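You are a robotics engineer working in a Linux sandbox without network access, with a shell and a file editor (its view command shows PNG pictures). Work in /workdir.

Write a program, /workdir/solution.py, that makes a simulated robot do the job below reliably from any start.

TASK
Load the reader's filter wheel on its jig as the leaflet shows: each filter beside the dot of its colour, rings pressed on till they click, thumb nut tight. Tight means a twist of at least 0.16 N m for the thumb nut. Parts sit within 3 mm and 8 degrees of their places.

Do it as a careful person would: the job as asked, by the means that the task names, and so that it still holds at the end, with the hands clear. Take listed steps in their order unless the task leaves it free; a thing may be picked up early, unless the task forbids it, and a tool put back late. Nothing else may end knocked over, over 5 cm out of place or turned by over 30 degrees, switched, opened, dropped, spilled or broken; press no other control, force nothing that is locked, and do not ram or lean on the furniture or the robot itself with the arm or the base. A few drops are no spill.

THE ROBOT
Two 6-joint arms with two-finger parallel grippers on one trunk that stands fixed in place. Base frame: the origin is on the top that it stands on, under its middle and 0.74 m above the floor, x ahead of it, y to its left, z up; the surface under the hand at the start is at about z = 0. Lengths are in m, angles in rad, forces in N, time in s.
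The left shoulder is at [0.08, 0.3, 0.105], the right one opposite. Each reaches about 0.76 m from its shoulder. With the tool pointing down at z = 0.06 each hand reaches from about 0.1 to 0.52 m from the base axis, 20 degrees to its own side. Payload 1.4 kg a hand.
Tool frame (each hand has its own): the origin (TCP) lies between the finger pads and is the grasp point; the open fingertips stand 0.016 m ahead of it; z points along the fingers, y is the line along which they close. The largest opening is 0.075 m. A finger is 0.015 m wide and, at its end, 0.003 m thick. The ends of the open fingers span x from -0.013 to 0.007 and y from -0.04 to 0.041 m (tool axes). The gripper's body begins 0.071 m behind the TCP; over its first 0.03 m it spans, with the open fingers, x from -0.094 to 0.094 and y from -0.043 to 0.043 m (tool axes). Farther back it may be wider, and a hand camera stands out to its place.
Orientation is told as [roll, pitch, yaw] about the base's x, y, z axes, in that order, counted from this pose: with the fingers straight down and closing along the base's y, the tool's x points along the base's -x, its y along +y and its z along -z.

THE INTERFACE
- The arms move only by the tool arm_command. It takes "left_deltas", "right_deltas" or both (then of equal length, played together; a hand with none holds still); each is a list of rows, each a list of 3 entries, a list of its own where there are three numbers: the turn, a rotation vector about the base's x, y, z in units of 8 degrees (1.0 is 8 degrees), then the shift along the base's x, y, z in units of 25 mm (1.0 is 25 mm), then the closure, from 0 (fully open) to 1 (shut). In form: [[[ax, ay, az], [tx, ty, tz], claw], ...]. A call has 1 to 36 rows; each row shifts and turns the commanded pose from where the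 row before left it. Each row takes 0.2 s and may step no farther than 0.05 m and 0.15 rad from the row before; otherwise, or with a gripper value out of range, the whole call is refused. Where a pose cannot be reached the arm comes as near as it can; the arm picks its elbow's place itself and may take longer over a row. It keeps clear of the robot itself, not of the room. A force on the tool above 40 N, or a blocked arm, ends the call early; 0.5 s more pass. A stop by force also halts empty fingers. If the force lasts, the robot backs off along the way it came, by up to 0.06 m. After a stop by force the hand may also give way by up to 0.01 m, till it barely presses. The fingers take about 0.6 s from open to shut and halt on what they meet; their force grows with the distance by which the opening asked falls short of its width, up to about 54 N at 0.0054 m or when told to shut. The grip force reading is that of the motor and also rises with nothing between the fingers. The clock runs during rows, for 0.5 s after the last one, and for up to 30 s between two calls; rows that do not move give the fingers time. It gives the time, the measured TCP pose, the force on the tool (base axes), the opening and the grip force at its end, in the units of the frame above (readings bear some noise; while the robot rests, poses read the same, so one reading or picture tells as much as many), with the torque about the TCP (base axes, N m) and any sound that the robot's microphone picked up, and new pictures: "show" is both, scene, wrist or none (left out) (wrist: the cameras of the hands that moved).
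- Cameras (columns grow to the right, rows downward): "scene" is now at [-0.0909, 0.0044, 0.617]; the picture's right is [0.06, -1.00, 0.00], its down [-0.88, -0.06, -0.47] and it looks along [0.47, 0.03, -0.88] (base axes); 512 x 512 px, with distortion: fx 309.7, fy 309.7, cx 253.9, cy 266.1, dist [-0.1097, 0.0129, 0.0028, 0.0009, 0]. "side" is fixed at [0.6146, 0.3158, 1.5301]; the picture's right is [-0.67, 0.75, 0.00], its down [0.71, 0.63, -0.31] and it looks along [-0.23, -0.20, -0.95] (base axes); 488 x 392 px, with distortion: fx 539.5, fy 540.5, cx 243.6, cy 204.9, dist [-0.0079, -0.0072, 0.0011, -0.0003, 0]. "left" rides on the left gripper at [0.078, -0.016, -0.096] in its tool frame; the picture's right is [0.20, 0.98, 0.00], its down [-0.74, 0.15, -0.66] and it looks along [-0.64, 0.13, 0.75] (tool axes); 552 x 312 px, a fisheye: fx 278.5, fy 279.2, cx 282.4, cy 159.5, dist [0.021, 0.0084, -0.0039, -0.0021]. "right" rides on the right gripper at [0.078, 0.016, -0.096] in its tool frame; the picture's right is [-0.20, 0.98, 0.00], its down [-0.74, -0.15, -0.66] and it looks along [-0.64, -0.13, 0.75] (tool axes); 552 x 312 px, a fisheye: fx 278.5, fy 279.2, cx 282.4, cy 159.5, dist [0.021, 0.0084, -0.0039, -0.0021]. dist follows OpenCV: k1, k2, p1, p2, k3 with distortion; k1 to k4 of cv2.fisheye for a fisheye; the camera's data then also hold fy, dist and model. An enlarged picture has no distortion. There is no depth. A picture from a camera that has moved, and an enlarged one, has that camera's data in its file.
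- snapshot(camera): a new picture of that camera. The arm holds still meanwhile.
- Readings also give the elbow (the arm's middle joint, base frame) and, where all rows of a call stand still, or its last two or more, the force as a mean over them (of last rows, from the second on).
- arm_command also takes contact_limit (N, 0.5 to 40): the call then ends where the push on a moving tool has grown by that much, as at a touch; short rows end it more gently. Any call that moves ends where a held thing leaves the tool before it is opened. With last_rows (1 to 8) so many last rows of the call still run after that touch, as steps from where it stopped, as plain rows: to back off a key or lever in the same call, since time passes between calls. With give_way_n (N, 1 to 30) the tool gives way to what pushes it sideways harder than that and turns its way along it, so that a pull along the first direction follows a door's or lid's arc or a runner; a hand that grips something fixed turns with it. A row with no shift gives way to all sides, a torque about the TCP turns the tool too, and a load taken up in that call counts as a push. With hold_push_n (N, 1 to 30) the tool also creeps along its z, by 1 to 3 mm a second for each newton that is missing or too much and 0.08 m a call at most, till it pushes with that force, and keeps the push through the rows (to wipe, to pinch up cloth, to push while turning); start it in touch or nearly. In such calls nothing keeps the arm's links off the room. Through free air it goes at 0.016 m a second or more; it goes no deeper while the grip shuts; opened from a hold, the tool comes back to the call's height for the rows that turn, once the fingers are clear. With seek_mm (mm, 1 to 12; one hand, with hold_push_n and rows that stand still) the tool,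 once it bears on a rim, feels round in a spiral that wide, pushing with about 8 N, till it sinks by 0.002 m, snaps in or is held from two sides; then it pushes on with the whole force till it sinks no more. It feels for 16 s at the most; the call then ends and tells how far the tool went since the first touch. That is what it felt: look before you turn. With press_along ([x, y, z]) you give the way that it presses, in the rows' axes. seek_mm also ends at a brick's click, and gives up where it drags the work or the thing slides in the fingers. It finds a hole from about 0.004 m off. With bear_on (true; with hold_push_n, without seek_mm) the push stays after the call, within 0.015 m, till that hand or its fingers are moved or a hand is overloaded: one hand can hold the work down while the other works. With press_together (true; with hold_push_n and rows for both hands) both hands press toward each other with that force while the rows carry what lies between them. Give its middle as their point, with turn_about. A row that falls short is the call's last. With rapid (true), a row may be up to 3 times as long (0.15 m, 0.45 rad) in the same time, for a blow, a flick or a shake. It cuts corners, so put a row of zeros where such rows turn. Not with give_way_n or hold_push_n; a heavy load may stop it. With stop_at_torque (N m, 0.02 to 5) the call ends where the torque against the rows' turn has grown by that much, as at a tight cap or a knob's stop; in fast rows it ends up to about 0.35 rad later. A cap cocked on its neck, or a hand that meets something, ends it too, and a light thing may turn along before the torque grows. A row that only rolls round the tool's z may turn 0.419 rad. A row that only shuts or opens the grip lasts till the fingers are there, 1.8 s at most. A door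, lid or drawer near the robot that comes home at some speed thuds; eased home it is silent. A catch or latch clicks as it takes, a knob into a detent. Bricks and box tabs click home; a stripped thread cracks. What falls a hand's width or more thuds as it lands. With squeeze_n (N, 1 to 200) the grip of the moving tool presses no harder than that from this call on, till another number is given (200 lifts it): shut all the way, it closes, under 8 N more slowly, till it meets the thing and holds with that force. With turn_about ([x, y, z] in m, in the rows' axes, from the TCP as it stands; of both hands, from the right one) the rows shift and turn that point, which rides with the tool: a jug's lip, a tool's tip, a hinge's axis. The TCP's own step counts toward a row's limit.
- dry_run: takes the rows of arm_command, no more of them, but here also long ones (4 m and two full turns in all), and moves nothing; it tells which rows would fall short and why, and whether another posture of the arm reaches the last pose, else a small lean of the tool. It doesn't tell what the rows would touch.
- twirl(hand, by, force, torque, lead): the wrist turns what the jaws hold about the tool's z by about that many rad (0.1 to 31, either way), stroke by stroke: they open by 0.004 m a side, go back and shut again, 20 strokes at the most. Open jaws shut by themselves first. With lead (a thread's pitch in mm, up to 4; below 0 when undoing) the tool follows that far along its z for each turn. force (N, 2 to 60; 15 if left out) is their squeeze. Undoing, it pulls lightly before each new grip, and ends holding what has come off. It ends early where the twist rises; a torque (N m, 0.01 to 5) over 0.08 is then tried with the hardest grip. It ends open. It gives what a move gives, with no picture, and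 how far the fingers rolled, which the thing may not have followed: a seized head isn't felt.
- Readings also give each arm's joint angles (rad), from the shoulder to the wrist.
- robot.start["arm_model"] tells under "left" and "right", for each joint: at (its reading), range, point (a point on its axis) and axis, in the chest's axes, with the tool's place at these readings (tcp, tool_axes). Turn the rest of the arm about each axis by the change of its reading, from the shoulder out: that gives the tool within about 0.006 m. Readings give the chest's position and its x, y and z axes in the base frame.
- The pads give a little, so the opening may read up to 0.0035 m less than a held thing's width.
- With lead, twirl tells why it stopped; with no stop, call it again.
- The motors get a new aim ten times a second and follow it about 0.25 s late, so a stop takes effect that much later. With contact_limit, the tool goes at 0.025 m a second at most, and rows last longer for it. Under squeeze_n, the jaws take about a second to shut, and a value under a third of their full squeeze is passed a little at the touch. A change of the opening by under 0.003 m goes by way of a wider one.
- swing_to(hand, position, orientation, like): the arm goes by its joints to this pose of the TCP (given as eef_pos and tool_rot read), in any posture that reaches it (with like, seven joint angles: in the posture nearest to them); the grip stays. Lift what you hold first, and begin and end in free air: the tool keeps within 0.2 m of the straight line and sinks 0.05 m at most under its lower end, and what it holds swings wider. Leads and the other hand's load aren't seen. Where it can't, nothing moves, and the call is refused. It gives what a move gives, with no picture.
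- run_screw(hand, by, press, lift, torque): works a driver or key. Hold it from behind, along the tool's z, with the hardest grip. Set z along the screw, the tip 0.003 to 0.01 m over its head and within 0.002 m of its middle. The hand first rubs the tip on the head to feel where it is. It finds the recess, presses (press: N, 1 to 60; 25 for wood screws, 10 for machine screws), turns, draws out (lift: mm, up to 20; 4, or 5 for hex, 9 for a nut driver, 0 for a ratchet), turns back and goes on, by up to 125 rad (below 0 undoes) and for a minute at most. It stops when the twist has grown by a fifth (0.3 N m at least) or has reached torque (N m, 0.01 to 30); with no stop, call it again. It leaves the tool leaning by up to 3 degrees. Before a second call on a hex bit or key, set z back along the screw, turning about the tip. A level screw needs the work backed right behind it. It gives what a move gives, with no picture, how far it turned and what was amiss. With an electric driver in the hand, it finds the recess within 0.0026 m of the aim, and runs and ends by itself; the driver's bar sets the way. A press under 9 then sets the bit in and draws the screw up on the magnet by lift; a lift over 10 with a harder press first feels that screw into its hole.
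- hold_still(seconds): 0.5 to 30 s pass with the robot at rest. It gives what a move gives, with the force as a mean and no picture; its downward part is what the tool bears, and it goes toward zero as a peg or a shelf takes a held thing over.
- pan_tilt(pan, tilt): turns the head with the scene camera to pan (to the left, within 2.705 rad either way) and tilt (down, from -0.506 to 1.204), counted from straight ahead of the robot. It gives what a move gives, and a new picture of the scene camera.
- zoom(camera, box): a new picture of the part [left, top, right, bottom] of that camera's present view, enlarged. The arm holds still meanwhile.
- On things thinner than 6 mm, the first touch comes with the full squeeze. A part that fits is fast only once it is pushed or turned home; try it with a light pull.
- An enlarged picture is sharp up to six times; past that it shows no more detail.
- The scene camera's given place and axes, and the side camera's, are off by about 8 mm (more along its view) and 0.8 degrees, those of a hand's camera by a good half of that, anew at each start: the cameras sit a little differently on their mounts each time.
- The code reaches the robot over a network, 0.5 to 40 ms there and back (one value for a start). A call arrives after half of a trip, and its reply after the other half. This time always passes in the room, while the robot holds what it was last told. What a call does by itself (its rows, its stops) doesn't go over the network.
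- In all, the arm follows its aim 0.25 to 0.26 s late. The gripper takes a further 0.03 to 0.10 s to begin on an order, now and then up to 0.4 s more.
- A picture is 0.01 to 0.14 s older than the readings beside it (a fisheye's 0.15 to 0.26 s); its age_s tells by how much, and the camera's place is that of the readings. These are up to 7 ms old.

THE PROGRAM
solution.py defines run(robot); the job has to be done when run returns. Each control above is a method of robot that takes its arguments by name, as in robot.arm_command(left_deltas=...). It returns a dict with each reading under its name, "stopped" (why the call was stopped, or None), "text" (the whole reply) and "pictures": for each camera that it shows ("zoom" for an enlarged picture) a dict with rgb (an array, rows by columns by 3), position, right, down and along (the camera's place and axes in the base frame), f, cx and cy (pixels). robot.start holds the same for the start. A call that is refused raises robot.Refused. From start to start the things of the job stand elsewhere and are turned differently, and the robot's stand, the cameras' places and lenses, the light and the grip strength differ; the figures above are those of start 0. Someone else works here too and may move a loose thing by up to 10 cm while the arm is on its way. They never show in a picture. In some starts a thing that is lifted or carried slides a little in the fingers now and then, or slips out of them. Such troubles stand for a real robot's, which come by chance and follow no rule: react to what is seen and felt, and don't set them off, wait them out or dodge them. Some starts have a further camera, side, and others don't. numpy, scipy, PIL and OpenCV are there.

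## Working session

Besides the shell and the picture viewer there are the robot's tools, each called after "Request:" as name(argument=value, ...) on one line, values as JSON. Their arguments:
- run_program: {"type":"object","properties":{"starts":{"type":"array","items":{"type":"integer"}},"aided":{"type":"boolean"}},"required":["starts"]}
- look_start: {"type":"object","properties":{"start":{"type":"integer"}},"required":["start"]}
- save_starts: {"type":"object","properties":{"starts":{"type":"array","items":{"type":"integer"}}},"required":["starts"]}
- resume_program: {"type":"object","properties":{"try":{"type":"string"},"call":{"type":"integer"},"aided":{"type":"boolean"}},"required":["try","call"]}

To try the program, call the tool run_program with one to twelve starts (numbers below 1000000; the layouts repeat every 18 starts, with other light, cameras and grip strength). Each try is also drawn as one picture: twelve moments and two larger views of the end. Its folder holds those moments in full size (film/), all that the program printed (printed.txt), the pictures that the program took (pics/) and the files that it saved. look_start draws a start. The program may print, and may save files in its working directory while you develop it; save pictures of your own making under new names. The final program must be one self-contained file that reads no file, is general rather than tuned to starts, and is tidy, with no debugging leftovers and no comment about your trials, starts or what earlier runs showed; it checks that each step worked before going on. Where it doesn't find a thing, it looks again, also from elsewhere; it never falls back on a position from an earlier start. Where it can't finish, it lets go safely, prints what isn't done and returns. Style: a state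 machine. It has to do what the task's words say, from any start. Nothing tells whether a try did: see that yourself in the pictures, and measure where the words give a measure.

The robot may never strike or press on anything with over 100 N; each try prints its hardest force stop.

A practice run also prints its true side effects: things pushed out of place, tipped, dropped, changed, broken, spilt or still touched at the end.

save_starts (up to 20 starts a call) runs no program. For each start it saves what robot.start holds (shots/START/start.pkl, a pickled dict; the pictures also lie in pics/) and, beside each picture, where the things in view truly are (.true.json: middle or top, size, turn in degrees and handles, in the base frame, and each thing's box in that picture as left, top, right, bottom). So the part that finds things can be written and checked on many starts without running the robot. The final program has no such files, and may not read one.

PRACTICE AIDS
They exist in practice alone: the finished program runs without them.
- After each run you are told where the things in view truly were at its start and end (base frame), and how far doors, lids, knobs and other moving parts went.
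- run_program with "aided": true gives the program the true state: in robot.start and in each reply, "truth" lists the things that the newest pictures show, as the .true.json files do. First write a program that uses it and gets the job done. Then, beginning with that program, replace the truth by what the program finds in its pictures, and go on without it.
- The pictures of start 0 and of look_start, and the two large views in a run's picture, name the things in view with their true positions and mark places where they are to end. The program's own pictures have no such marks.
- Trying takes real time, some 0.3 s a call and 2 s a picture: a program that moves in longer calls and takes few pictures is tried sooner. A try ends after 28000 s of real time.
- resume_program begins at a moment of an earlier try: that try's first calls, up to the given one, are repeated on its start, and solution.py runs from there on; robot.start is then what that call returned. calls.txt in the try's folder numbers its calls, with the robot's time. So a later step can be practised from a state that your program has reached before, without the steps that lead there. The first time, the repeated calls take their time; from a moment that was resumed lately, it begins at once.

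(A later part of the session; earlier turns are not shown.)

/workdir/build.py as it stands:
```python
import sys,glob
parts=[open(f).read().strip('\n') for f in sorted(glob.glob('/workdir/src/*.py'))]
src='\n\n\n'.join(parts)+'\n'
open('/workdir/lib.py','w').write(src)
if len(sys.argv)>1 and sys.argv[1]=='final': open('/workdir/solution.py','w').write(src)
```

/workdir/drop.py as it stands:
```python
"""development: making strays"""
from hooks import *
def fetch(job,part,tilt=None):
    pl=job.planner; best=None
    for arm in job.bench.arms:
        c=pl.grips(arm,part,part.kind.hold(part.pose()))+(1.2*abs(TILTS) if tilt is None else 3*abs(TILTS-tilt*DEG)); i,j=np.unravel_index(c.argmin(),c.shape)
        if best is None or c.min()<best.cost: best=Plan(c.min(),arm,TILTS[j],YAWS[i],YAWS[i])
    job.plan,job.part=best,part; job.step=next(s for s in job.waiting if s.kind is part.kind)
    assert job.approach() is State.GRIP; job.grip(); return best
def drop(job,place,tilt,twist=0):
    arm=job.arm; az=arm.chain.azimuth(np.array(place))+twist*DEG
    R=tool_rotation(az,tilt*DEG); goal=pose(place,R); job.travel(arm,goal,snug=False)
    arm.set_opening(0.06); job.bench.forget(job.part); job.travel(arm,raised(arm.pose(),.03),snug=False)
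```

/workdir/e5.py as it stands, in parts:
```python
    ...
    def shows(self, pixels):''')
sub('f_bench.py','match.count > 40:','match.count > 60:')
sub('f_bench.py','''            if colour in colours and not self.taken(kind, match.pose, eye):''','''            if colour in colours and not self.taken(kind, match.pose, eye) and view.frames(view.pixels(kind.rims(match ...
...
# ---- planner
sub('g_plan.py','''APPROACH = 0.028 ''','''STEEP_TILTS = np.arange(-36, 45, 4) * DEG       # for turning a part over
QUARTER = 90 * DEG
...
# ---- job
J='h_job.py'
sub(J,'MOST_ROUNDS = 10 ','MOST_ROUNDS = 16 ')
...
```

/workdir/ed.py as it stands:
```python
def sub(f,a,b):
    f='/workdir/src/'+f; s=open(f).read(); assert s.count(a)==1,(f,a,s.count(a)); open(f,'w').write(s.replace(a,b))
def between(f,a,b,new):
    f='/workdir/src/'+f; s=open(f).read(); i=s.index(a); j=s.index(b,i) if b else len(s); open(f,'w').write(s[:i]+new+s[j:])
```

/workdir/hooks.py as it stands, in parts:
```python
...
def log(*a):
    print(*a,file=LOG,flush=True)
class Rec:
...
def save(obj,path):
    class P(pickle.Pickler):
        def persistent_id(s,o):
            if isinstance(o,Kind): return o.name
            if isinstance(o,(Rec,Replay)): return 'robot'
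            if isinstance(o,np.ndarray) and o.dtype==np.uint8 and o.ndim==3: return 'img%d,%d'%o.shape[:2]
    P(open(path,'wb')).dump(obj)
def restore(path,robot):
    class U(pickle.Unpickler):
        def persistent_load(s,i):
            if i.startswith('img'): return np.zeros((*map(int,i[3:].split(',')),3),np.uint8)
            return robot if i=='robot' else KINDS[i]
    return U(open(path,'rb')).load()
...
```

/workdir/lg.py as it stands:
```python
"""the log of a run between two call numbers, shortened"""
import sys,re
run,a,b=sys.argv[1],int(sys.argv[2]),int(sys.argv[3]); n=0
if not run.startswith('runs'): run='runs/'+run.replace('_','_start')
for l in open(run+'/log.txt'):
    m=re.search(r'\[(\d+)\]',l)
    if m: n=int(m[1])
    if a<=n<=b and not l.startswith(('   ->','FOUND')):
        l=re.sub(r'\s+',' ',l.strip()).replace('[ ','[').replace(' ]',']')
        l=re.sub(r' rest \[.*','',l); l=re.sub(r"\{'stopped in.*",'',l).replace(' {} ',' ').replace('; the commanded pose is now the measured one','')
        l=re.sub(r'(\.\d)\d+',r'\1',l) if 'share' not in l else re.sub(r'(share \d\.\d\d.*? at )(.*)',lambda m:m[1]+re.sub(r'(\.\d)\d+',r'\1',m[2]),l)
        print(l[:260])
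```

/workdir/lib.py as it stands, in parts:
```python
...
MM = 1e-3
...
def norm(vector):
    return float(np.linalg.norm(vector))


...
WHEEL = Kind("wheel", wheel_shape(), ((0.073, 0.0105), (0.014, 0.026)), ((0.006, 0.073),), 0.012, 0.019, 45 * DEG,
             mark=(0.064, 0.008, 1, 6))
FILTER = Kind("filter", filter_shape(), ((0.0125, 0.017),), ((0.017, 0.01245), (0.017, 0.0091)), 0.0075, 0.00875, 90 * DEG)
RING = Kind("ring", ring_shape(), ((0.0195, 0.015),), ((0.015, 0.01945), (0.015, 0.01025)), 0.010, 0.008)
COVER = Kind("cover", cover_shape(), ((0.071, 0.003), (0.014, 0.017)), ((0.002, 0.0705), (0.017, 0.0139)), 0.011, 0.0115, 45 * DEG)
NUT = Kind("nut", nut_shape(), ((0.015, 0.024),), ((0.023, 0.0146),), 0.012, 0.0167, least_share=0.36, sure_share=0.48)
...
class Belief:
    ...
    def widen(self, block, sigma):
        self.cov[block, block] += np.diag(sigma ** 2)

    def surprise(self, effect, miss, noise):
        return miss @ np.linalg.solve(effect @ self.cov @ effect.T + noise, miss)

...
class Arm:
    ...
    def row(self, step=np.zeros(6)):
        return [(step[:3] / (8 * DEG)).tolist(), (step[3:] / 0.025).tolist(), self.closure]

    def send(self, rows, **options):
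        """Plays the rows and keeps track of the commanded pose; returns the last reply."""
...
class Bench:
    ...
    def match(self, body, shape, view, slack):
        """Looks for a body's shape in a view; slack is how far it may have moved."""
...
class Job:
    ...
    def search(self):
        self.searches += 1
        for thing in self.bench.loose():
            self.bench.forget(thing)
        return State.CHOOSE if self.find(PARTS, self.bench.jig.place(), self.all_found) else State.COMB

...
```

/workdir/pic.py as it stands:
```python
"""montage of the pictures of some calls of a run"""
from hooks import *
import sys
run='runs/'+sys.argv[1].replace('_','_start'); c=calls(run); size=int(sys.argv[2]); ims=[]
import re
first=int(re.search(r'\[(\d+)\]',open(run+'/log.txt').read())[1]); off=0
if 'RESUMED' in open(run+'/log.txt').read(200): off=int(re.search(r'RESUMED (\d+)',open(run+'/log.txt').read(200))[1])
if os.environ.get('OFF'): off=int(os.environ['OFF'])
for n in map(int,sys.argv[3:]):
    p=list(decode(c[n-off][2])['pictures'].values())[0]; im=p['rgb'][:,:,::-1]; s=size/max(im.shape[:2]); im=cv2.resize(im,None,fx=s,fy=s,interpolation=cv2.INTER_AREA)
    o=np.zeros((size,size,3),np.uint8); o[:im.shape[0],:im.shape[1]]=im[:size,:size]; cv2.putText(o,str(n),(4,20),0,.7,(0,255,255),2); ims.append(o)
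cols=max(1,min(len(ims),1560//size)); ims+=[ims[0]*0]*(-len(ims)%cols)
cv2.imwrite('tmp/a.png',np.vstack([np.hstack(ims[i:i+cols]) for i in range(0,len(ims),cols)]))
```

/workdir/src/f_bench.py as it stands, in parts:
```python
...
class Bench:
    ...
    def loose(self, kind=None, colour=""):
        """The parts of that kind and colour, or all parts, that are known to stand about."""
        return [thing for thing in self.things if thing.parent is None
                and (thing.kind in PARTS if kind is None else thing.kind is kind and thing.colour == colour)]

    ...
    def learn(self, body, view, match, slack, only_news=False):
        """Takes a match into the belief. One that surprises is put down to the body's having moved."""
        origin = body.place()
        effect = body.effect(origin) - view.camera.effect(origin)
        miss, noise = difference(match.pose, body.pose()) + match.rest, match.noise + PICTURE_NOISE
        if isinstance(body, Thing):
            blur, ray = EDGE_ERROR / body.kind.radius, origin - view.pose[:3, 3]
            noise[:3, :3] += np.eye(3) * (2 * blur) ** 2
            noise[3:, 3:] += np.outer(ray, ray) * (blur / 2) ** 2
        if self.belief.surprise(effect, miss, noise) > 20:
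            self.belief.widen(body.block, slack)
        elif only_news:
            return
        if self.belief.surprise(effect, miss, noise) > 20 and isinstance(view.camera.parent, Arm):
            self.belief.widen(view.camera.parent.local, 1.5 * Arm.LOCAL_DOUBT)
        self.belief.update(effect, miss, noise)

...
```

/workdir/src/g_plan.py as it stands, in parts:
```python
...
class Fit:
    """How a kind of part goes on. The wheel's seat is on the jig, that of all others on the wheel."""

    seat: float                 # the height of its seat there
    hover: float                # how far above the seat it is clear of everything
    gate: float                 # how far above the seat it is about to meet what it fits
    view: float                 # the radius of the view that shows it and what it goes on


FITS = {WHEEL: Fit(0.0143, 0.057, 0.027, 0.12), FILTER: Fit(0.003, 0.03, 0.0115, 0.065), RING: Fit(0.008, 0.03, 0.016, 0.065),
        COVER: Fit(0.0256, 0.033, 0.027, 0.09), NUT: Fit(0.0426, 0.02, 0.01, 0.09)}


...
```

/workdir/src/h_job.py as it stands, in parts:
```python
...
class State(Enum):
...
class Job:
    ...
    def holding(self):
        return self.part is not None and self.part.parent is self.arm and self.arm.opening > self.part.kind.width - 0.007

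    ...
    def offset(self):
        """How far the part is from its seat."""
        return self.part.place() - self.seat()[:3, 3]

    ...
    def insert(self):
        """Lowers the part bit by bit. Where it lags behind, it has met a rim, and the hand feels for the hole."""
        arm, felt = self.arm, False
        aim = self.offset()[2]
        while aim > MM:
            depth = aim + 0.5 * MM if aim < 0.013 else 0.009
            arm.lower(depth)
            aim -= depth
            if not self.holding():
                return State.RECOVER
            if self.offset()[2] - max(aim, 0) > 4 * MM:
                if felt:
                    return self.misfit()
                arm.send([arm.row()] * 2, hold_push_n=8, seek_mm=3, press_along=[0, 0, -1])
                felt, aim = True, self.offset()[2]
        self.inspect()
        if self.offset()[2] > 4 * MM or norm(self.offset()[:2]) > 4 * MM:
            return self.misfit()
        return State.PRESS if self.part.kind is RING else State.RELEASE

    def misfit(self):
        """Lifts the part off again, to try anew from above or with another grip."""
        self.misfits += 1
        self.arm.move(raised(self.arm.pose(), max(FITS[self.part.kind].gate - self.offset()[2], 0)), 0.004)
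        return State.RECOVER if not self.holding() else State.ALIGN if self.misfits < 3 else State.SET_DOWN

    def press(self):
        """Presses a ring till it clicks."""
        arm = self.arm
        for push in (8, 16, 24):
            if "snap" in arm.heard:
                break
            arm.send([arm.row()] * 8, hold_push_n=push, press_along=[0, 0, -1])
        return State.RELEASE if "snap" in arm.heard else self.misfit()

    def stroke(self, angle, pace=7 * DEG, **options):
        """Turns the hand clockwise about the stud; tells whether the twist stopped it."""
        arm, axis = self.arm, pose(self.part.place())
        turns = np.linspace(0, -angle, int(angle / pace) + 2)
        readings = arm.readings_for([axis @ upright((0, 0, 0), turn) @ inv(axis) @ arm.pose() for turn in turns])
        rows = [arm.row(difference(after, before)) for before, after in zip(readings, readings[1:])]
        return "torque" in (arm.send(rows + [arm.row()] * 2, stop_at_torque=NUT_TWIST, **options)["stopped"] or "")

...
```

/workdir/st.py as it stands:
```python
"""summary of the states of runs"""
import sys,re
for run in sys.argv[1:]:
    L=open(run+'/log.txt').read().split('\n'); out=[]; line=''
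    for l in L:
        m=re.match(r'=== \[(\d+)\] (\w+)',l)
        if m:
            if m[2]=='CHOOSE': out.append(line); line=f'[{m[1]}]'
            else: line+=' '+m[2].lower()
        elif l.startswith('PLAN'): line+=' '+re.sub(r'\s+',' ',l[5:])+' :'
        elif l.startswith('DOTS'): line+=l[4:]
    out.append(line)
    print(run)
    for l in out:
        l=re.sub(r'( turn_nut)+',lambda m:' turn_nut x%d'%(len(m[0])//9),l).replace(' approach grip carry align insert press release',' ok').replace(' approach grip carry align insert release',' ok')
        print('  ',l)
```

View /workdir/tmp/a.png

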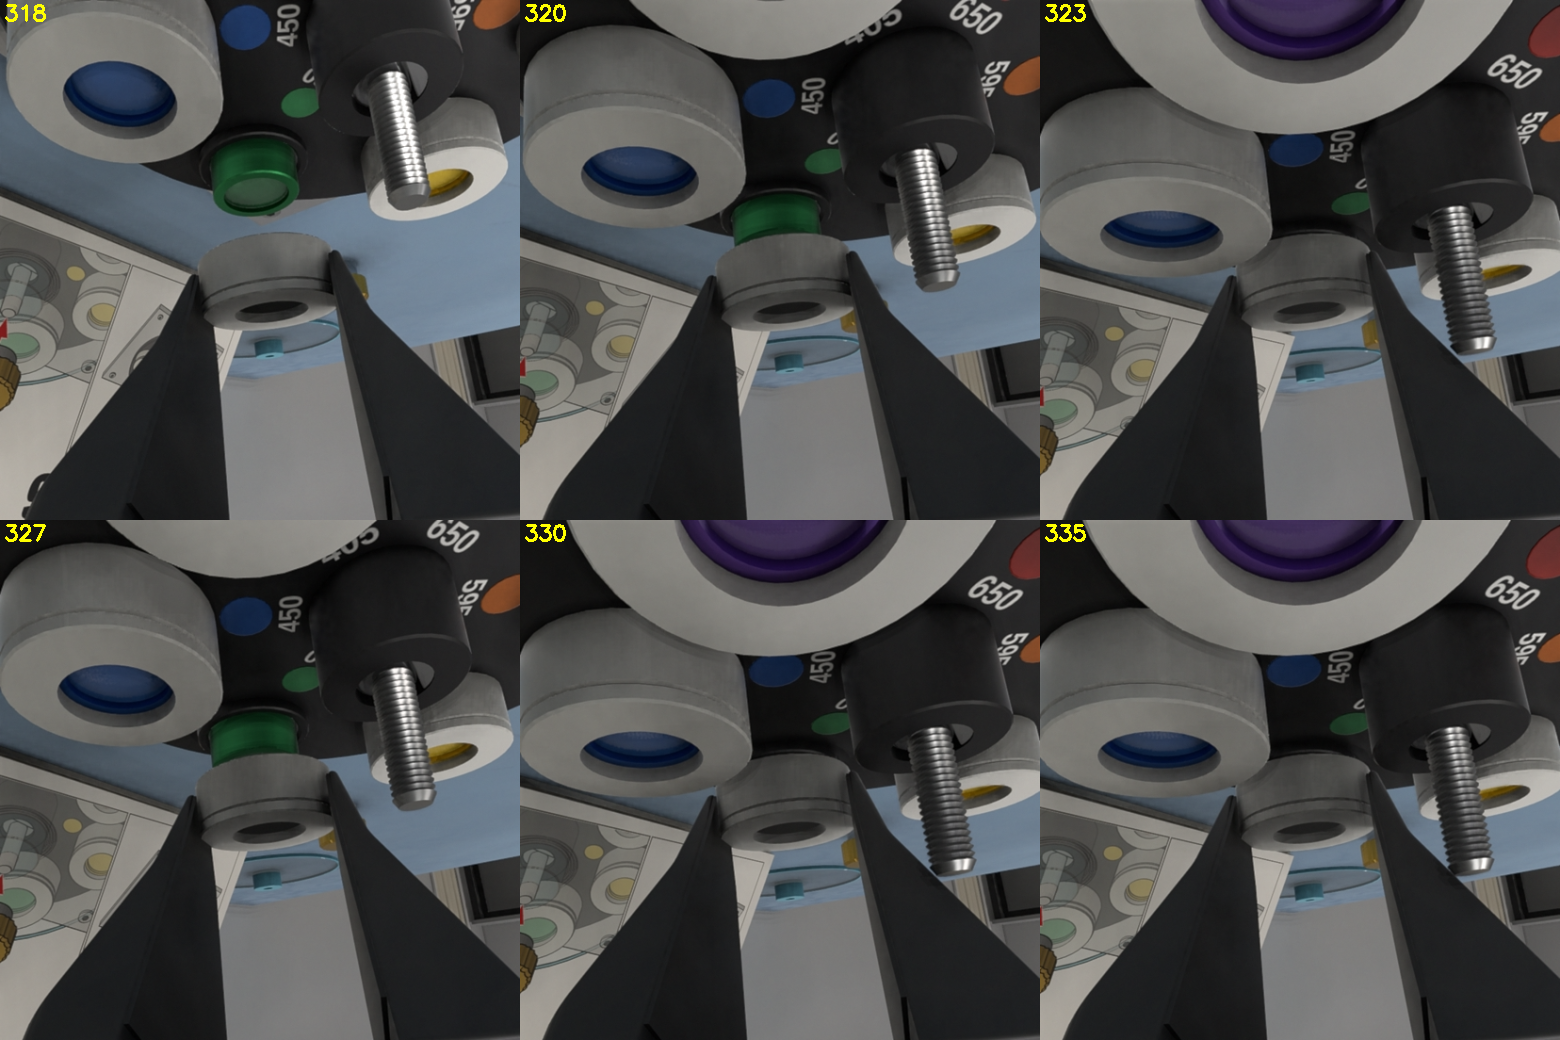

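```bash
cd /workdir && python3 rs.py runs/03[3-8]_start* | head -8 | cut -c1-400; grep -h "seek" runs/03[0-8]_start*/log.txt | cut -c1-420 | head -20
```

```text
[286] t=581.5 left rows 2 {'hold_push_n': 8, 'seek_mm': 3, 'press_along': [0, 0, -1]} at [386.83  73.11  46.96] yaw -30 lean 2.6 open 23.1 F [-4.9  4.8  6.4] M [0.17, 0.01, 0.07]  {'the left tool went since the first touch': [-0.0022, 0.0012, -0.0022]}
[332] t=672.5 left rows 2 {'hold_push_n': 8, 'seek_mm': 3, 'press_along': [0, 0, -1]} at [390.11  74.07  47.34] yaw -31 lean 0.4 open 23.4 F [-4.5  3.  10.2] M [0.19, 0.07, 0.06]  {'the left tool went since the first touch': [0.0, -0.0001, 0.0001]}Traceback (most recent call last):
  File "/workdir/rs.py", line 7, in <module>
    for l in open(run+'/log.txt'):
             ~~~~^^^^^^^^^^^^^^^^
FileNotFoundError: [Errno 2] No such file or directory: 'runs/036_start8/log.txt'
```

```bash
cd /workdir && python3 rs.py runs/03[34578]_start* | head -8 | cut -c1-400
```

```text
z wheel 11 [0.38 0.75 0.97 1.33 1.35] [(1.03, '7_start15', '47'), (1.27, '7_start11', '67'), (1.33, '37_start2', '53'), (1.35, '7_start13', '49')]
z filter 67 [-0.8  -0.5  -0.03  0.93  9.71] [(1.61, '8_start12', '112'), (2.06, '37_start9', '178'), (3.78, '7_start12', '203'), (9.71, '7_start12', '191')]
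z ring 96 [-0.89 -0.25  0.72  1.98 14.41] 
z cover 10 [-0.57 -0.09  0.25  0.96  1.2 ] [(0.62, '7_start15', '298'), (0.79, '7_start16', '317'), (0.93, '7_start14', '310'), (1.2, '37_start1', '306')]
share wheel 11 [0.7  0.7  0.75 0.82 0.86] [(0.7, '7_start15', '51'), (0.7, '7_start16', '49'), (0.72, '38_start3', '51'), (0.73, '8_start12', '57'), (0.74, '37_start1', '51')]
share filter 66 [0.44 0.86 0.93 0.97 0.98] [(0.44, '7_start12', '205'), (0.78, '7_start15', '91'), (0.79, '37_start9', '180'), (0.8, '38_start3', '168'), (0.8, '7_start11', '107')]
share ring 63 [0.76 0.84 0.89 0.95 0.99] [(0.76, '38_start3', '187'), (0.79, '38_start3', '287'), (0.82, '38_start3', '206'), (0.82, '8_start12', '304'), (0.83, '37_start1', '286')]
share cover 10 [0.9  0.93 0.94 0.97 0.97] [(0.9, '37_start9', '330'), (0.93, '37_start1', '310'), (0.93, '37_start2', '347'), (0.93, '7_start13', '313'), (0.94, '38_start3', '306')]
```

```bash
cd /workdir && cat ed.py && cat > /tmp/e.py <<'EOF'
import sys; sys.path.insert(0,'/workdir')
from ed import *
sub('g_plan.py','''    view: float                 # the radius of the view that shows it and what it goes on


FITS = {WHEEL: Fit(0.0143, 0.057, 0.027, 0.12), FILTER: Fit(0.003, 0.03, 0.0115, 0.065), RING: Fit(0.008, 0.03, 0.016, 0.065),
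        COVER: Fit(0.0256, 0.033, 0.027, 0.09), NUT: Fit(0.0426, 0.02, 0.01, 0.09)}''','''    view: float                 # the radius of the view that shows it and what it goes on
    lag: float = 0.004          # by how much it may stay behind as it is lowered, with nothing wrong


FITS = {WHEEL: Fit(0.0143, 0.057, 0.027, 0.12), FILTER: Fit(0.003, 0.03, 0.0115, 0.065, 0.003),
        RING: Fit(0.008, 0.03, 0.016, 0.065, 0.007), COVER: Fit(0.0256, 0.033, 0.027, 0.09), NUT: Fit(0.0426, 0.02, 0.01, 0.09)}''')
sub('h_job.py','''        arm, felt = self.arm, False
        aim = self.offset()[2]''','''        arm, lag, felt = self.arm, FITS[self.part.kind].lag, False
        aim = self.offset()[2]''')
sub('h_job.py','max(aim, 0) > 4 * MM:','max(aim, 0) > lag:')
sub('h_job.py','if self.offset()[2] > 4 * MM or norm(self.offset()[:2]) > 4 * MM:','if self.offset()[2] > lag or norm(self.offset()[:2]) > 4 * MM:')
between('h_job.py','    def press(self):','    def stroke(','''    def press(self):
        """Presses a ring till it clicks: lightly, then feeling for the middle of its collar, then hard."""
        arm = self.arm
        for options in ({"hold_push_n": 8}, {"hold_push_n": 14, "seek_mm": 3}, {"hold_push_n": 24}):
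            if "snap" in arm.heard or not self.holding():
                break
            arm.send([arm.row()] * 8, press_along=[0, 0, -1], **options)
        return State.RELEASE if "snap" in arm.heard else self.misfit()

''')
EOF
python3 /tmp/e.py && python3 build.py && sed -n '/def press/,/def stroke/p' src/h_job.py && ls runs/038_start12/ck*
```

```text
def sub(f,a,b):
    f='/workdir/src/'+f; s=open(f).read(); assert s.count(a)==1,(f,a,s.count(a)); open(f,'w').write(s.replace(a,b))
def between(f,a,b,new):
    f='/workdir/src/'+f; s=open(f).read(); i=s.index(a); j=s.index(b,i) if b else len(s); open(f,'w').write(s[:i]+new+s[j:])
    def press(self):
        """Presses a ring till it clicks: lightly, then feeling for the middle of its collar, then hard."""
        arm = self.arm
        for options in ({"hold_push_n": 8}, {"hold_push_n": 14, "seek_mm": 3}, {"hold_push_n": 24}):
            if "snap" in arm.heard or not self.holding():
                break
            arm.send([arm.row()] * 8, press_along=[0, 0, -1], **options)
        return State.RELEASE if "snap" in arm.heard else self.misfit()

    def stroke(self, angle, pace=7 * DEG, **options):
runs/038_start12/ck100.pkl
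runs/038_start12/ck117.pkl
runs/038_start12/ck137.pkl
runs/038_start12/ck159.pkl
runs/038_start12/ck180.pkl
runs/038_start12/ck202.pkl
runs/038_start12/ck221.pkl
runs/038_start12/ck246.pkl
runs/038_start12/ck26.pkl
runs/038_start12/ck267.pkl
runs/038_start12/ck287.pkl
runs/038_start12/ck307.pkl
runs/038_start12/ck347.pkl
runs/038_start12/ck368.pkl
runs/038_start12/ck388.pkl
runs/038_start12/ck60.pkl
runs/038_start12/ck63.pkl
runs/038_start12/ck80.pkl
```

```bash
cd /workdir && cat > solution.py <<'EOF'
import sys
sys.path.insert(0,'/workdir')
from hooks import *
def run(robot):
    log("RESUMED",307); robot=Rec(robot); robot.n=Rec.count=307; job=restore('/workdir/runs/038_start12/ck307.pkl',robot)
    job.steps=[s for s in job.steps if s.kind not in (COVER,NUT)]
    job.run(State.CHOOSE)
EOF
```

```text
(no output)
```

Request:
resume_program(try="038_start12", call=307)

```text
start 12: the program ran to its end; ended at 725 s after 23 calls; force stops 0; side effects: none; picture: runs/039_start12/film.png
truly, at the start (base frame, m): filter wheel middle [0.323, 0.224, 0.013], turned 178.0 degrees; purple filter middle [0.425, -0.259, 0.009], turned -110.0 degrees; blue filter middle [0.266, -0.019, 0.009], turned 44.0 degrees; green filter middle [0.336, -0.353, 0.009], turned -29.0 degrees; yellow filter middle [0.176, -0.313, 0.009], turned -40.0 degrees; orange filter middle [0.266, -0.212, 0.009], turned -174.0 degrees; red filter middle [0.202, 0.055, 0.009], turned 40.0 degrees; dust cover middle [0.596, 0.338, 0.009], turned -92.0 degrees; retaining ring middle [0.334, -0.115, 0.008], turned 127.0 degrees; retaining ring middle [0.404, -0.184, 0.008], turned -77.0 degrees; retaining ring middle [0.369, -0.273, 0.008], turned -174.0 degrees; retaining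 ring middle [0.452, -0.095, 0.008], turned 102.0 degrees; retaining ring middle [0.468, -0.199, 0.008], turned -78.0 degrees; retaining ring middle [0.554, -0.272, 0.008], turned -25.0 degrees; thumb nut middle [0.465, 0.204, 0.012], turned 31.0 degrees; red sample tube middle [0.268, -0.431, 0.065], turned -90.0 degrees
truly, at the end (base frame, m): filter wheel middle [0.387, 0.02, 0.027], turned -90.0 degrees; purple filter middle [0.386, -0.032, 0.026], turned -90.0 degrees; blue filter middle [0.431, -0.006, 0.026], turned 64.0 degrees; green filter middle [0.433, 0.046, 0.026], turned 21.0 degrees; yellow filter middle [0.387, 0.073, 0.026], turned 49.0 degrees; orange filter middle [0.342, 0.047, 0.026], turned -144.0 degrees; red filter middle [0.342, -0.005, 0.026], turned 148.0 degrees; dust cover middle [0.596, 0.338, 0.009], turned -92.0 degrees; retaining ring middle [0.342, 0.047, 0.03], turned 147.0 degrees; retaining ring middle [0.342, -0.005, 0.03], turned -47.0 degrees; retaining ring middle [0.432, -0.006, 0.03], turned -154.0 degrees; retaining ring middle [0.387, 0.072, 0.03], turned 102.0 degrees; retaining ring middle [0.387, -0.032, 0.03], turned -59.0 degrees; retaining ring middle [0.432, 0.046, 0.03], turned -46.0 degrees; thumb nut middle [0.465, 0.204, 0.012], turned 31.0 degrees; blue sample tube middle [0.268, -0.557, 0.065], turned -90.0 degrees
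The filter wheel is loaded.
```

```bash
cd /workdir && python3 lg.py 039_12 317 347 | cut -c1-260
```

```text
[317] t=701.6 right rows 33 at [430.6 38.5 72.8] yaw 70 lean 36.1 open 36.7 lag 1.2 0.1 F [-0.3 0.1 1.7] M [0.0, 0.0, 0.0]
=== [317] ALIGN ring at pocket 4
[318] match ring share 0.70 n 96 at [434.6 47.3 53.7] d [0.0 -0.0 0.0] [1.1 3.5 0.0]
[318] match wheel share 0.85 n 94 at [387.4 18.5 14.2] d [-0.1 0.0 -0.0] [-0.5 0.5 -0.5]
OFF True [1.6 3.2 31.8] lean 0.2 held [3.1 0.0 21.3]
[319] t=704.6 right rows 10 at [429.9 33.6 57.6] yaw 70 lean 35.8 open 36.7 lag 0.6 0.2 F [1.7 1.5 1.1] M [-0.0, 0.0, 0.0]
[320] match ring share 0.71 n 97 at [433.2 43.0 38.5] d [-0.0 -0.0 0.0] [0.0 -0.0 -0.0]
[320] match wheel share 0.74 n 85 at [388.2 17.6 14.9] d [0.1 -0.0 -0.0] [0.1 -0.3 0.2]
OFF True [-0.3 -0.1 15.8] lean 0.4 held [3.1 0.0 21.3]
OFFSET [-0.3 -0.1 15.8]
=== [320] INSERT ring at pocket 4
[321] t=706.8 right rows 6 at [429.2 33.5 47.7] yaw 70 lean 35.7 open 36.7 lag 1.3 0.2 F [0.8 0. 0.3] M [-0.0, -0.0, 0.0]
[322] t=708.3 right rows 5 at [429.6 33.8 41.9] yaw 70 lean 35.7 open 36.7 lag 1.1 0.2 F [-2.7 -3.5 2.8] M [0.0, -0.1, 0.0] {'heard': 'snap'}
[323] match ring share 0.82 n 99 at [432.3 41.6 23.3] d [-0.1 0.6 -0.4] [-0.4 -1.5 0.5]
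[323] match wheel share 0.69 n 48 at [388.1 18.5 14.5] d [-0.0 -0.2 0.0] [0.0 0.6 -0.2]
OFF True [-0.5 -0.9 0.4] lean 0.5 held [3.1 0.0 21.3]
OFFSET [-0.5 -0.9 0.4]
=== [323] PRESS ring at pocket 4
=== [323] RELEASE ring at pocket 4
[324] t=710.7 right rows 2 at [429.6 33.3 42.5] yaw 70 lean 35.7 open 45.2 lag 1.9 0.3 F [0.7 0.6 0.5] M [0.0, 0.0, -0.0]
[325] t=712.5 right rows 6 at [428.8 34.3 70.3] yaw 70 lean 35.7 open 45.2 lag 2.2 0.1 F [1.4 1.2 -0.1] M [0.0, -0.0, -0.0]
[326] match wheel share 0.77 n 60 at [387.5 19.2 15.0] d [0.2 -0.1 0.5] [-0.4 1.2 0.3]
[326] match ring share 0.79 n 141 at [433.2 43.1 22.8] d [0.1 -0.1 -0.] [-0.1 -0.3 0.3]
OFFSET [-0.0 -0.0 0.1]
=== [326] CHOOSE
=== [326] FINISH ring at pocket 4
[327] t=713.8 right rows 2 at [429.0 34.1 70.4] yaw 70 lean 35.6 open 52.2 lag 1.0 0.1 F [-0.3 -1. -0.7] M [0.0, -0.0, -0.0]
[328] t=715.8 right rows 7 at [427.5 34.6 109.9] yaw 70 lean 35.5 open 52.2 lag 1.0 0.2 F [0.9 0.4 -0.8] M [-0.0, -0.0, 0.0]
[330] t=725.0 right rows 40 at [-4.0 -666.0 210.4] yaw -99 lean 29.8 open 52.2 lag 2.1 0.4 F [-0.2 0.1 -1.2] M [0.0, -0.0, 0.0]
```

```bash
cd /workdir && cat > hs.py <<'EOF'
"""statistics of the misses of in-hand sightings"""
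import sys,re,collections,numpy as np
np.set_printoptions(precision=2,suppress=True,linewidth=200)
D=collections.defaultdict(list)
for run in sys.argv[1:]:
    st=kind=None
    for l in open(run+'/log.txt'):
        m=re.match(r'=== \[(\d+)\] (\w+) ?(.*)',l)
        if m: st=m[2]; kind=next((k for k in('wheel','filter','ring','cover','nut') if k in m[3]),None); continue
        m=re.search(r'\[(\d+)\] match (\w+) share (\S+) n (\d+) at \[(.*?)\] d \[(.*?)\] \[(.*?)\] rest \[(.*?)\]',l)
        if m and st=='ALIGN' and m[2]==kind:
            d=np.array(m[7].split(),float)+np.array(m[8].split(),float); D[kind].append((round(np.linalg.norm(d),2),round(np.linalg.norm(np.array(m[6].split(),float)),1),run[5:].replace('start',''),m[1]))
for k in D:
    v=np.array([x[0] for x in D[k]]); print(k,len(v),np.percentile(v,[50,75,90,95,100]),[(float(a),float(b),c,d) for a,b,c,d in sorted(D[k])[-12:]])
EOF
python3 hs.py runs/037_start{9,11,13,14,15,16,1,2} runs/038_start3
```

```text
wheel 46 [0.1  0.12 0.14 0.17 0.18] [(0.12, 0.2, '037_2', '47'), (0.13, 0.2, '037_11', '67'), (0.13, 0.2, '037_2', '43'), (0.13, 0.2, '038_3', '45'), (0.13, 0.2, '038_3', '47'), (0.14, 0.1, '037_16', '39'), (0.14, 0.1, '037_16', '41'), (0.14, 0.2, '037_16', '45'), (0.16, 0.2, '038_3', '39'), (0.17, 0.2, '038_3', '41'), (0.17, 0.2, '038_3', '43'), (0.18, 0.1, '037_16', '43')]
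filter 129 [0.25 0.45 0.76 0.89 4.77] [(0.81, 0.3, '037_16', '109'), (0.81, 2.2, '037_15', '125'), (0.84, 2.0, '037_14', '113'), (0.84, 2.1, '037_15', '68'), (0.85, 2.5, '038_3', '70'), (0.91, 0.3, '038_3', '143'), (0.93, 2.2, '037_15', '160'), (1.08, 2.6, '037_9', '71'), (1.22, 1.1, '038_3', '166'), (1.53, 0.5, '038_3', '164'), (3.32, 8.6, '037_9', '172'), (4.77, 0.2, '037_9', '174')]
ring 123 [0.79 1.1  1.34 1.44 1.78] [(1.35, 1.3, '037_14', '216'), (1.37, 1.3, '037_16', '204'), (1.38, 1.2, '037_14', '235'), (1.4, 1.2, '037_2', '287'), (1.41, 1.5, '037_9', '234'), (1.44, 1.0, '037_16', '246'), (1.52, 1.6, '037_9', '214'), (1.54, 4.2, '037_11', '248'), (1.57, 1.5, '037_9', '232'), (1.57, 1.6, '037_9', '216'), (1.71, 2.7, '038_3', '182'), (1.78, 1.6, '037_9', '212')]
cover 22 [0.05 0.07 0.76 0.85 2.2 ] [(0.05, 0.1, '037_13', '309'), (0.05, 0.1, '038_3', '300'), (0.06, 0.0, '037_9', '324'), (0.06, 0.1, '037_16', '309'), (0.06, 0.1, '037_16', '311'), (0.07, 0.0, '037_1', '304'), (0.07, 0.1, '037_16', '315'), (0.07, 0.1, '037_16', '317'), (0.08, 0.1, '037_16', '313'), (0.84, 0.2, '037_15', '296'), (0.85, 0.2, '037_15', '298'), (2.2, 0.6, '038_3', '302')]
nut 25 [0.46 0.63 0.72 1.83 2.19] [(0.48, 0.7, '037_11', '372'), (0.52, 0.7, '037_11', '364'), (0.54, 0.3, '037_13', '331'), (0.55, 0.7, '037_11', '364'), (0.55, 0.7, '037_9', '345'), (0.63, 0.5, '037_1', '325'), (0.64, 0.5, '037_14', '329'), (0.69, 0.4, '037_15', '322'), (0.71, 0.6, '037_15', '320'), (0.73, 0.2, '038_3', '321'), (2.11, 6.0, '037_11', '362'), (2.19, 6.0, '037_11', '362')]
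```

```bash
cd /workdir && cat > /tmp/e.py <<'EOF'
import sys; sys.path.insert(0,'/workdir')
from ed import *
sub('f_bench.py','''        if self.belief.surprise(effect, miss, noise) > 20:
            self.belief.widen(body.block, slack)''','''        if self.belief.surprise(effect, miss, noise) > 20 or only_news and norm(miss[3:]) > 2 * MM:
            self.belief.widen(body.block, slack)''')
EOF
python3 /tmp/e.py && python3 build.py && cat > solution.py <<'EOF'
import sys
sys.path.insert(0,'/workdir')
from drop import *
def run(robot):
    N=100
    log("RESUMED",N); robot=Rec(robot); robot.n=Rec.count=N; job=restore(f'/workdir/runs/038_start12/ck{N}.pkl',robot)
    job.steps=[s for s in job.steps if s.kind not in (RING,COVER,NUT)]
    b=job.bench
    for colour,place,tilt,tw in (('blue',(0.30,-0.13,0.10),50,0),('green',(0.42,-0.28,0.12),60,20),('orange',(0.40,0.16,0.12),55,-30)):
        fetch(job,b.loose(FILTER,colour)[0],0); drop(job,place,tilt,tw)
    try: job.run(State.SEARCH)
    finally: save(job,'job.pkl')
EOF
```

```text
(no output)
```

Request:
resume_program(try="038_start12", call=100)

```text
start 12: the program ran to its end; ended at 1966 s after 1012 calls; force stops 0; side effects: none; picture: runs/040_start12/film.png
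truly, at the start (base frame, m): filter wheel middle [0.323, 0.224, 0.013], turned 178.0 degrees; purple filter middle [0.425, -0.259, 0.009], turned -110.0 degrees; blue filter middle [0.266, -0.019, 0.009], turned 44.0 degrees; green filter middle [0.336, -0.353, 0.009], turned -29.0 degrees; yellow filter middle [0.176, -0.313, 0.009], turned -40.0 degrees; orange filter middle [0.266, -0.212, 0.009], turned -174.0 degrees; red filter middle [0.202, 0.055, 0.009], turned 40.0 degrees; dust cover middle [0.596, 0.338, 0.009], turned -92.0 degrees; retaining ring middle [0.334, -0.115, 0.008], turned 127.0 degrees; retaining ring middle [0.404, -0.184, 0.008], turned -77.0 degrees; retaining ring middle [0.369, -0.273, 0.008], turned -174.0 degrees; retaining ring middle [0.452, -0.095, 0.008], turned 102.0 degrees; retaining ring middle [0.468, -0.199, 0.008], turned -78.0 degrees; retaining ring middle [0.554, -0.272, 0.008], turned -25.0 degrees; thumb nut middle [0.465, 0.204, 0.012], turned 31.0 degrees; red sample tube middle [0.268, -0.431, 0.065], turned -90.0 degrees
truly, at the end (base frame, m): filter wheel middle [0.387, 0.02, 0.027], turned -90.0 degrees; purple filter middle [0.386, -0.032, 0.026], turned -90.0 degrees; blue filter middle [0.432, -0.006, 0.026], turned -166.0 degrees; green filter middle [0.432, 0.046, 0.026], turned -71.0 degrees; yellow filter middle [0.387, 0.072, 0.026], turned 49.0 degrees; orange filter middle [0.463, 0.165, 0.013], turned -174.0 degrees; red filter middle [0.341, -0.006, 0.026], turned 150.0 degrees; dust cover middle [0.596, 0.338, 0.009], turned -92.0 degrees; retaining ring middle [0.361, -0.108, 0.008], turned 108.0 degrees; retaining ring middle [0.404, -0.184, 0.008], turned -77.0 degrees; retaining ring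 middle [0.365, -0.27, 0.008], turned -178.0 degrees; retaining ring middle [0.452, -0.095, 0.008], turned 102.0 degrees; retaining ring middle [0.468, -0.199, 0.008], turned -78.0 degrees; retaining ring middle [0.554, -0.272, 0.008], turned -25.0 degrees; thumb nut middle [0.465, 0.204, 0.012], turned 31.0 degrees; blue sample tube middle [0.268, -0.557, 0.065], turned -90.0 degrees
Not done: orange filter at pocket 6
```

```bash
cd /workdir; python3 st.py runs/040_start12 | cut -c1-300; grep -E "comb |HALT" runs/040_start12/log.txt | grep -v nothing | cut -c1-200 | head -70
```

```text
runs/040_start12
    approach grip approach grip approach grip search comb
   [303] blue filter at pocket 3 <- blue filter [ 267.38 -131.21 -0.01] right cost 0.85 tilt 16 pick 40 put 40 cpu 4.1 : ok
   [324] green filter at pocket 4 <- green filter [ 379.79 -299.91 -0.01] right cost 1.27 tilt 20 pick -60 put 40 cpu 3.8 : ok
   [345] red filter at pocket 1 <- red filter [119.25 8.11 -0.01] left cost 1.61 tilt 32 pick -170 put -50 cpu 2.6 : ok
   [368] yellow filter at pocket 5 <- yellow filter [ 177.48 -314.04 -0.01] right cost 2.20 tilt 16 pick -40 put 50 cpu 1.6 : ok
   [390] search comb
   [567] search comb
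   [747] search comb
   [929] search comb
   [1108] finish
```

```bash
cd /workdir && python3 lg.py 040_12 120 175 | grep -v "match" | cut -c1-200 | head -60; grep -c comb runs/040_start12/log.txt; grep FOUND runs/040_start12/log.txt | head -30
```

```text
[120] t=254.1 right rows 22 at [419.7 -279.7 118.9] yaw 23 lean 59.5 open 23.1 lag 1.3 0.7 F [1.2 -0.8 0.5] M [-0.0, 0.0, 0.0]
[121] t=255.2 right rows 2 at [420.2 -279.9 119.1] yaw 23 lean 59.8 open 60.2 lag 0.9 0.1 F [1.5 -0.3 -0.5] M [-0.0, 0.0, -0.0] {'heard': 'thud'}
[122] t=256.9 right rows 6 at [421.7 -280.2 148.4] yaw 23 lean 60.1 open 60.2 lag 2.0 0.3 F [0. 0.3 -1.9] M [0.0, 0.0, -0.0]
=== [122] APPROACH red filter at pocket 1
[123] t=263.3 right rows 26 at [263.4 -211.5 95.8] yaw 20 lean 0.2 open 38.4 lag 2.1 0.3 F [2.1 1.1 1.] M [0.0, 0.0, 0.0]
[125] t=266.9 right rows 13 at [266.4 -212.5 53.3] yaw 20 lean 0.1 open 38.4 lag 0.7 0.1 F [-0.3 -0.4 0.3] M [-0.0, 0.0, 0.0]
=== [126] GRIP red filter at pocket 1
[127] t=268.8 right rows 6 at [265.8 -212.7 26.9] yaw 20 lean 0.1 open 38.4 lag 1.6 0.1 F [0.9 0.1 1.4] M [-0.0, 0.0, 0.0]
[128] t=270.0 right rows 2 at [265.7 -212.3 26.6] yaw 20 lean 0.1 open 23.5 lag 0.8 0.1 F [-0.8 0.4 1.4] M [0.0, -0.0, 0.0]
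[129] t=271.7 right rows 6 at [265.1 -211.7 53.8] yaw 20 lean 0.1 open 23.5 lag 0.9 0.1 F [-0.3 -1. -0.4] M [0.0, -0.0, 0.0]
[131] t=277.0 right rows 22 at [400.3 160.7 118.3] yaw 23 lean 55.1 open 23.5 lag 2.1 0.4 F [-2.3 -2.7 -1.7] M [0.0, 0.0, -0.0]
[132] t=278.2 right rows 2 at [400.7 160.9 118.3] yaw 23 lean 55.1 open 60.6 lag 1.7 0.3 F [0.5 0.8 0.5] M [-0.0, 0.0, 0.0] {'heard': 'thud'}
[133] t=279.9 right rows 6 at [399.5 163.4 146.9] yaw 24 lean 55.1 open 60.6 lag 2.3 0.2 F [-0.6 -1.4 -1.7] M [0.0, 0.0, 0.0]
=== [133] SEARCH
[135] t=291.7 right rows 53 at [-5.3 -663.2 211.3] yaw -100 lean 30.2 open 60.6 lag 2.5 0.3 F [0.4 -1.5 0.7] M [0.0, -0.0, 0.0]
[144] t=304.2 left rows 30 at [361.4 297.0 208.8] yaw -0 lean 30.2 open 37.8 lag 3.0 0.2 F [0.8 -0.3 1.5] M [0.0, 0.0, 0.0]
[145] t=310.6 right rows 29 at [361.3 -298.8 211.5] yaw 0 lean 30.2 open 60.6 lag 2.3 0.4 F [1.4 -0.3 0.7] M [0.0, 0.0, 0.0]
[154] t=322.1 right rows 29 at [-3.6 -665.7 209.4] yaw -100 lean 30.0 open 60.6 lag 1.3 0.2 F [-0.4 1.8 -2.] M [-0.0, 0.0, -0.0]
[155] t=325.3 left rows 13 at [354.2 89.7 168.9] yaw -35 lean 22.9 open 37.8 lag 2.1 0.2 F [1.8 -0.7 0.1] M [0.0, 0.0, 0.0]
[157] t=328.8 left rows 12 at [151.1 124.9 170.1] yaw -62 lean 11.3 open 37.8 lag 0.9 0.1 F [1.6 -1.1 0.8] M [-0.0, -0.0, 0.0]
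[160] t=339.4 left rows 46 at [-5.8 666. 210.4] yaw 100 lean 29.8 open 37.8 lag 2.8 0.3 F [-1. -0.2 -0.6] M [0.0, 0.0, 0.0]
[161] t=346.5 right rows 32 at [335.7 -272.8 173.0] yaw 6 lean 15.9 open 60.6 lag 3.4 0.2 F [-0.2 -1.5 1.4] M [0.0, 0.0, -0.0]
[163] t=349.8 right rows 12 at [204.6 -262.9 169.6] yaw 15 lean 17.9 open 60.6 lag 1.2 0.3 F [0.5 0. 0.2] M [0.0, -0.0, 0.0]
[165] t=357.3 right rows 33 at [-3.2 -663.8 209.2] yaw -100 lean 30.0 open 60.6 lag 1.1 0.2 F [0.3 2.6 -1.6] M [-0.0, 0.0, 0.0]
[166] t=363.9 left rows 30 at [337.4 297.9 170.7] yaw -0 lean 15.8 open 37.8 lag 1.0 0.1 F [0.3 -0.4 -0.2] M [0.0, -0.0, 0.0]
[168] t=367.2 left rows 12 at [210.2 296.9 163.0] yaw -1 lean 18.2 open 37.8 lag 1.7 0.3 F [0.8 0. 1.5] M [0.0, 0.0, 0.0]
=== [169] COMB
[170] t=374.1 left rows 30 at [-1.6 663.7 211.5] yaw 100 lean 29.9 open 37.8 lag 2.6 0.1 F [-0.6 -1.4 -1.7] M [0.0, -0.0, -0.0]
[171] comb filter at [421.5 169.8 10.] cpu 1.0 nothing
[172] comb filter at [288.5 169.8 10.] cpu 0.5 nothing
[173] comb filter at [554.5 169.8 10.] cpu 1.0 nothing
[174] comb filter at [421.5 36.8 10.] cpu 0.9 nothing
[175] comb filter at [421.5 302.8 10.] cpu 0.3 nothing
385
FOUND jig [386.5   18.11   0.03] -180.0 lean 0
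FOUND nut [464.56 202.53  -0.01] -0.0 lean 0
FOUND ring [451.92 -97.77  -0.  ] 0.0 lean 0
FOUND ring [ 360.23 -110.28   -0.  ] 0.0 lean 0
FOUND blue filter [ 267.38 -131.21   -0.01] -0.0 lean 0
FOUND red filter [118.42   8.65  -0.01] -0.0 lean 0
FOUND ring [ 404.45 -183.94   -0.01] 0.0 lean 0
FOUND ring [ 555.7  -272.6    -0.01] -0.1 lean 0
FOUND ring [ 469.26 -198.34   -0.01] -0.1 lean 0
FOUND ring [ 366.52 -270.55   -0.  ] -0.1 lean 0
FOUND green filter [ 379.43 -299.49   -0.01] 0.0 lean 0
FOUND yellow filter [ 176.83 -313.41   -0.01] -0.0 lean 0
FOUND cover [594.03 335.71   0.04] 1.9 lean 0
FOUND jig [386.5   18.11   0.03] -180.0 lean 0
FOUND nut [464.56 202.53  -0.01] -0.0 lean 0
FOUND ring [451.92 -97.77  -0.  ] 0.0 lean 0
FOUND ring [ 360.23 -110.28   -0.  ] 0.0 lean 0
FOUND blue filter [ 267.38 -131.21   -0.01] -0.0 lean 0
FOUND red filter [118.42   8.65  -0.01] -0.0 lean 0
FOUND ring [ 404.45 -183.94   -0.01] 0.0 lean 0
FOUND ring [ 555.7  -272.6    -0.01] -0.1 lean 0
FOUND ring [ 469.26 -198.34   -0.01] -0.1 lean 0
FOUND ring [ 366.52 -270.55   -0.  ] -0.1 lean 0
FOUND green filter [ 379.43 -299.49   -0.01] 0.0 lean 0
FOUND yellow filter [ 176.83 -313.41   -0.01] -0.0 lean 0
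FOUND cover [594.03 335.71   0.04] 1.9 lean 0
FOUND jig [387.94  17.76  -0.02] -180.0 lean 0
FOUND nut [465.44 202.97  -0.01] -0.0 lean 0
FOUND ring [452.94 -96.86  -0.01] -0.0 lean 0
FOUND ring [ 361.66 -109.5    -0.01] 0.0 lean 0
```

```bash
cd /workdir && cat t4.py
```

```text
from t1 import *
ims=[]; C=list(HUES)
job,view=load('035_6',211)
ims+=test(job,view,213,(.26,-.12,.01),RING,[''],rep=5)
ims+=test(job,view,214,(.18,.02,.01),NUT,[''],rep=2)
ims+=test(job,view,215,(.4,.05,.02),FILTER,['yellow'],rep=2)
ims+=test(job,view,215,(.4,.05,.02),RING,[''],rep=2)
for n in (232,234,236): ims+=test(job,view,n,(.152,-.005,.015),NUT,[''],.03)
job,view=load('033_6',122,'ck210.pkl')
ims+=test(job,view,213,(.27,.14,.01),FILTER,['orange'],rep=2)
ims+=test(job,view,214,(.41,.02,.01),RING,[''],rep=2)
ims+=test(job,view,212,(.22,-.04,.01),RING,[''],rep=2)
job,view=load('032_6',0)
for n in (330,335,350): ims+=test(job,view,n,(.454,.155,.012),NUT,[''],.1,rep=2)
job,view=load('037_12',0,'ck210.pkl'); y=[t for t in job.bench.things if t.colour=='yellow'][0]; p=y.waist(); job.bench.forget(y)
for n in (208,210,281): ims+=test(job,view,n,p,FILTER,['yellow'],.05)
sheet(ims,6)
```

```bash
cd /workdir && cat t1.py; python3 pic.py 040_12 520 171 173 155 156 && echo ok
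```

```text
from sv import *
import time,sys
hooks.log=lambda *a:None
def test(job,view,n,middle,kind,colours,reach=.12,rep=1,keep=()):
    b=job.bench; v=view(n); out=[]; saved=list(b.things)
    b.things=[t for t in b.things if t.kind is JIG or t.parent is not None or t.kind in keep]
    for _ in range(rep):
        k=len(b.things); t0=time.time(); got=[]
        _add=Bench.add
        def add(s,kind,colour,view,match,on): got.append(match); _add(s,kind,colour,view,match,on)
        Bench.add=add; v.pose=v.camera.pose(); b.comb(v,np.array(middle),reach,kind,colours); Bench.add=_add
        if not got: print(n,kind.name,'none %.1fs'%(time.time()-t0)); break
        t=b.things[-1]; m=got[0]; f=t.pose()
        print(n,t.name,'share %.2f n %d'%(m.share,m.count),t.waist()*1e3,'lean %.0f az %.0f'%(lean_of(f)/DEG,np.arctan2(f[1,2],f[0,2])/DEG),'%.1fs'%(time.time()-t0))
        out.append(draw(v,kind.shape,m.pose,260,'%d %.2f'%(n,m.share)))
    b.things=saved; return out
if __name__=='__main__':
    ims=[]; C=list(HUES)
    job,view=load('035_6',211)
    ims+=test(job,view,213,(.26,-.12,.01),RING,[''],rep=5)
    ims+=test(job,view,214,(.18,.02,.01),NUT,[''],rep=2)
    ims+=test(job,view,214,(.18,.02,.01),FILTER,C,rep=3)
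    ims+=test(job,view,215,(.4,.05,.02),FILTER,['yellow'],rep=2)
    ims+=test(job,view,215,(.4,.05,.02),RING,[''],rep=2)
    ims+=test(job,view,215,(.4,.05,.02),NUT,[''],rep=2)
    for n in (232,234,236): ims+=test(job,view,n,(.152,-.005,.015),NUT,[''],.03)
    for n in (220,222,224): ims+=test(job,view,n,(.418,.069,.032),FILTER,['yellow'],.03)
    ims+=test(job,view,238,(.181,-.117,.008),RING,[''],.03)
    sheet(ims,6)Traceback (most recent call last):
  File "/workdir/pic.py", line 10, in <module>
    p=list(decode(c[n-off][2])['pictures'].values())[0]; im=p['rgb'][:,:,::-1]; s=size/max(im.shape[:2]); im=cv2.resize(im,None,fx=s,fy=s,interpolation=cv2.INTER_AREA)
      ~~~~~~~~~~~~~~~~~~~~~~~~~~~~~~~~~~~~~~~~~~~~~~^^^
IndexError: list index out of range
```

```bash
cd /workdir && cat sv.py; python3 pic.py 040_12 520 171 173 156 && echo ok
```

```text
"""views of a logged run, with the belief of its end"""
from hooks import *
import hooks; hooks.DRAW=False
def load(run,off=0,ck='job.pkl'):
    run='runs/'+run.replace('_','_start'); c=calls(run); job=restore(f'{run}/{ck}',None); b=job.bench
    def view(n):
        name,k,r=c[n-off]; r=decode(r); cam=k['camera']
        if cam=='scene':
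            b.head.lens=r['pictures']['zoom']
            m=n-off
            while m>0 and c[m][0]!='pan_tilt': m-=1
            b.head.lens=decode(c[m][2])['pictures']['scene']
            return View(r['pictures']['zoom'],b.head.camera)
        arm=b.arms[cam=='right']; m=n-off
        while cam+'_eef_pos' not in c[m][2]: m-=1
        arm.reading=None; arm.take(c[m][2]); v=View(r['pictures']['zoom'],arm.camera)
        for corners in finger_pieces(arm.opening): v.cover(apply(arm.pose(),corners))
        return v
    return job,view
def draw(view,shape,frame,size=520,tag=''):
    im=np.clip(view.image[:,:,::-1]*1.3,0,255).astype(np.uint8); px,n,_=Matcher(view,shape,frame,None).outline(frame); o,c=view.edges_across(px,n,2)
    mid=px.mean(0); half=max(np.abs(px-mid).max()*1.3,40); s=size/2/half
    im=cv2.warpAffine(im,np.float32([[s,0,size/2-s*mid[0]],[0,s,size/2-s*mid[1]]]),(size,size),flags=cv2.INTER_CUBIC)
    for p,g in zip((px-mid)*s+size/2,(abs(o)<1)&(c>2.5)): cv2.circle(im,tuple((p*16).astype(int)),24,(0,255,0) if g else (0,0,255),-1,cv2.LINE_AA,4)
    cv2.putText(im,tag,(4,18),0,.6,(0,255,255),2); return im
def sheet(ims,cols=3):
    ims=ims+[ims[0]*0]*(-len(ims)%cols); cv2.imwrite('tmp/a.png',np.vstack([np.hstack(ims[i:i+cols]) for i in range(0,len(ims),cols)]))
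ok
```

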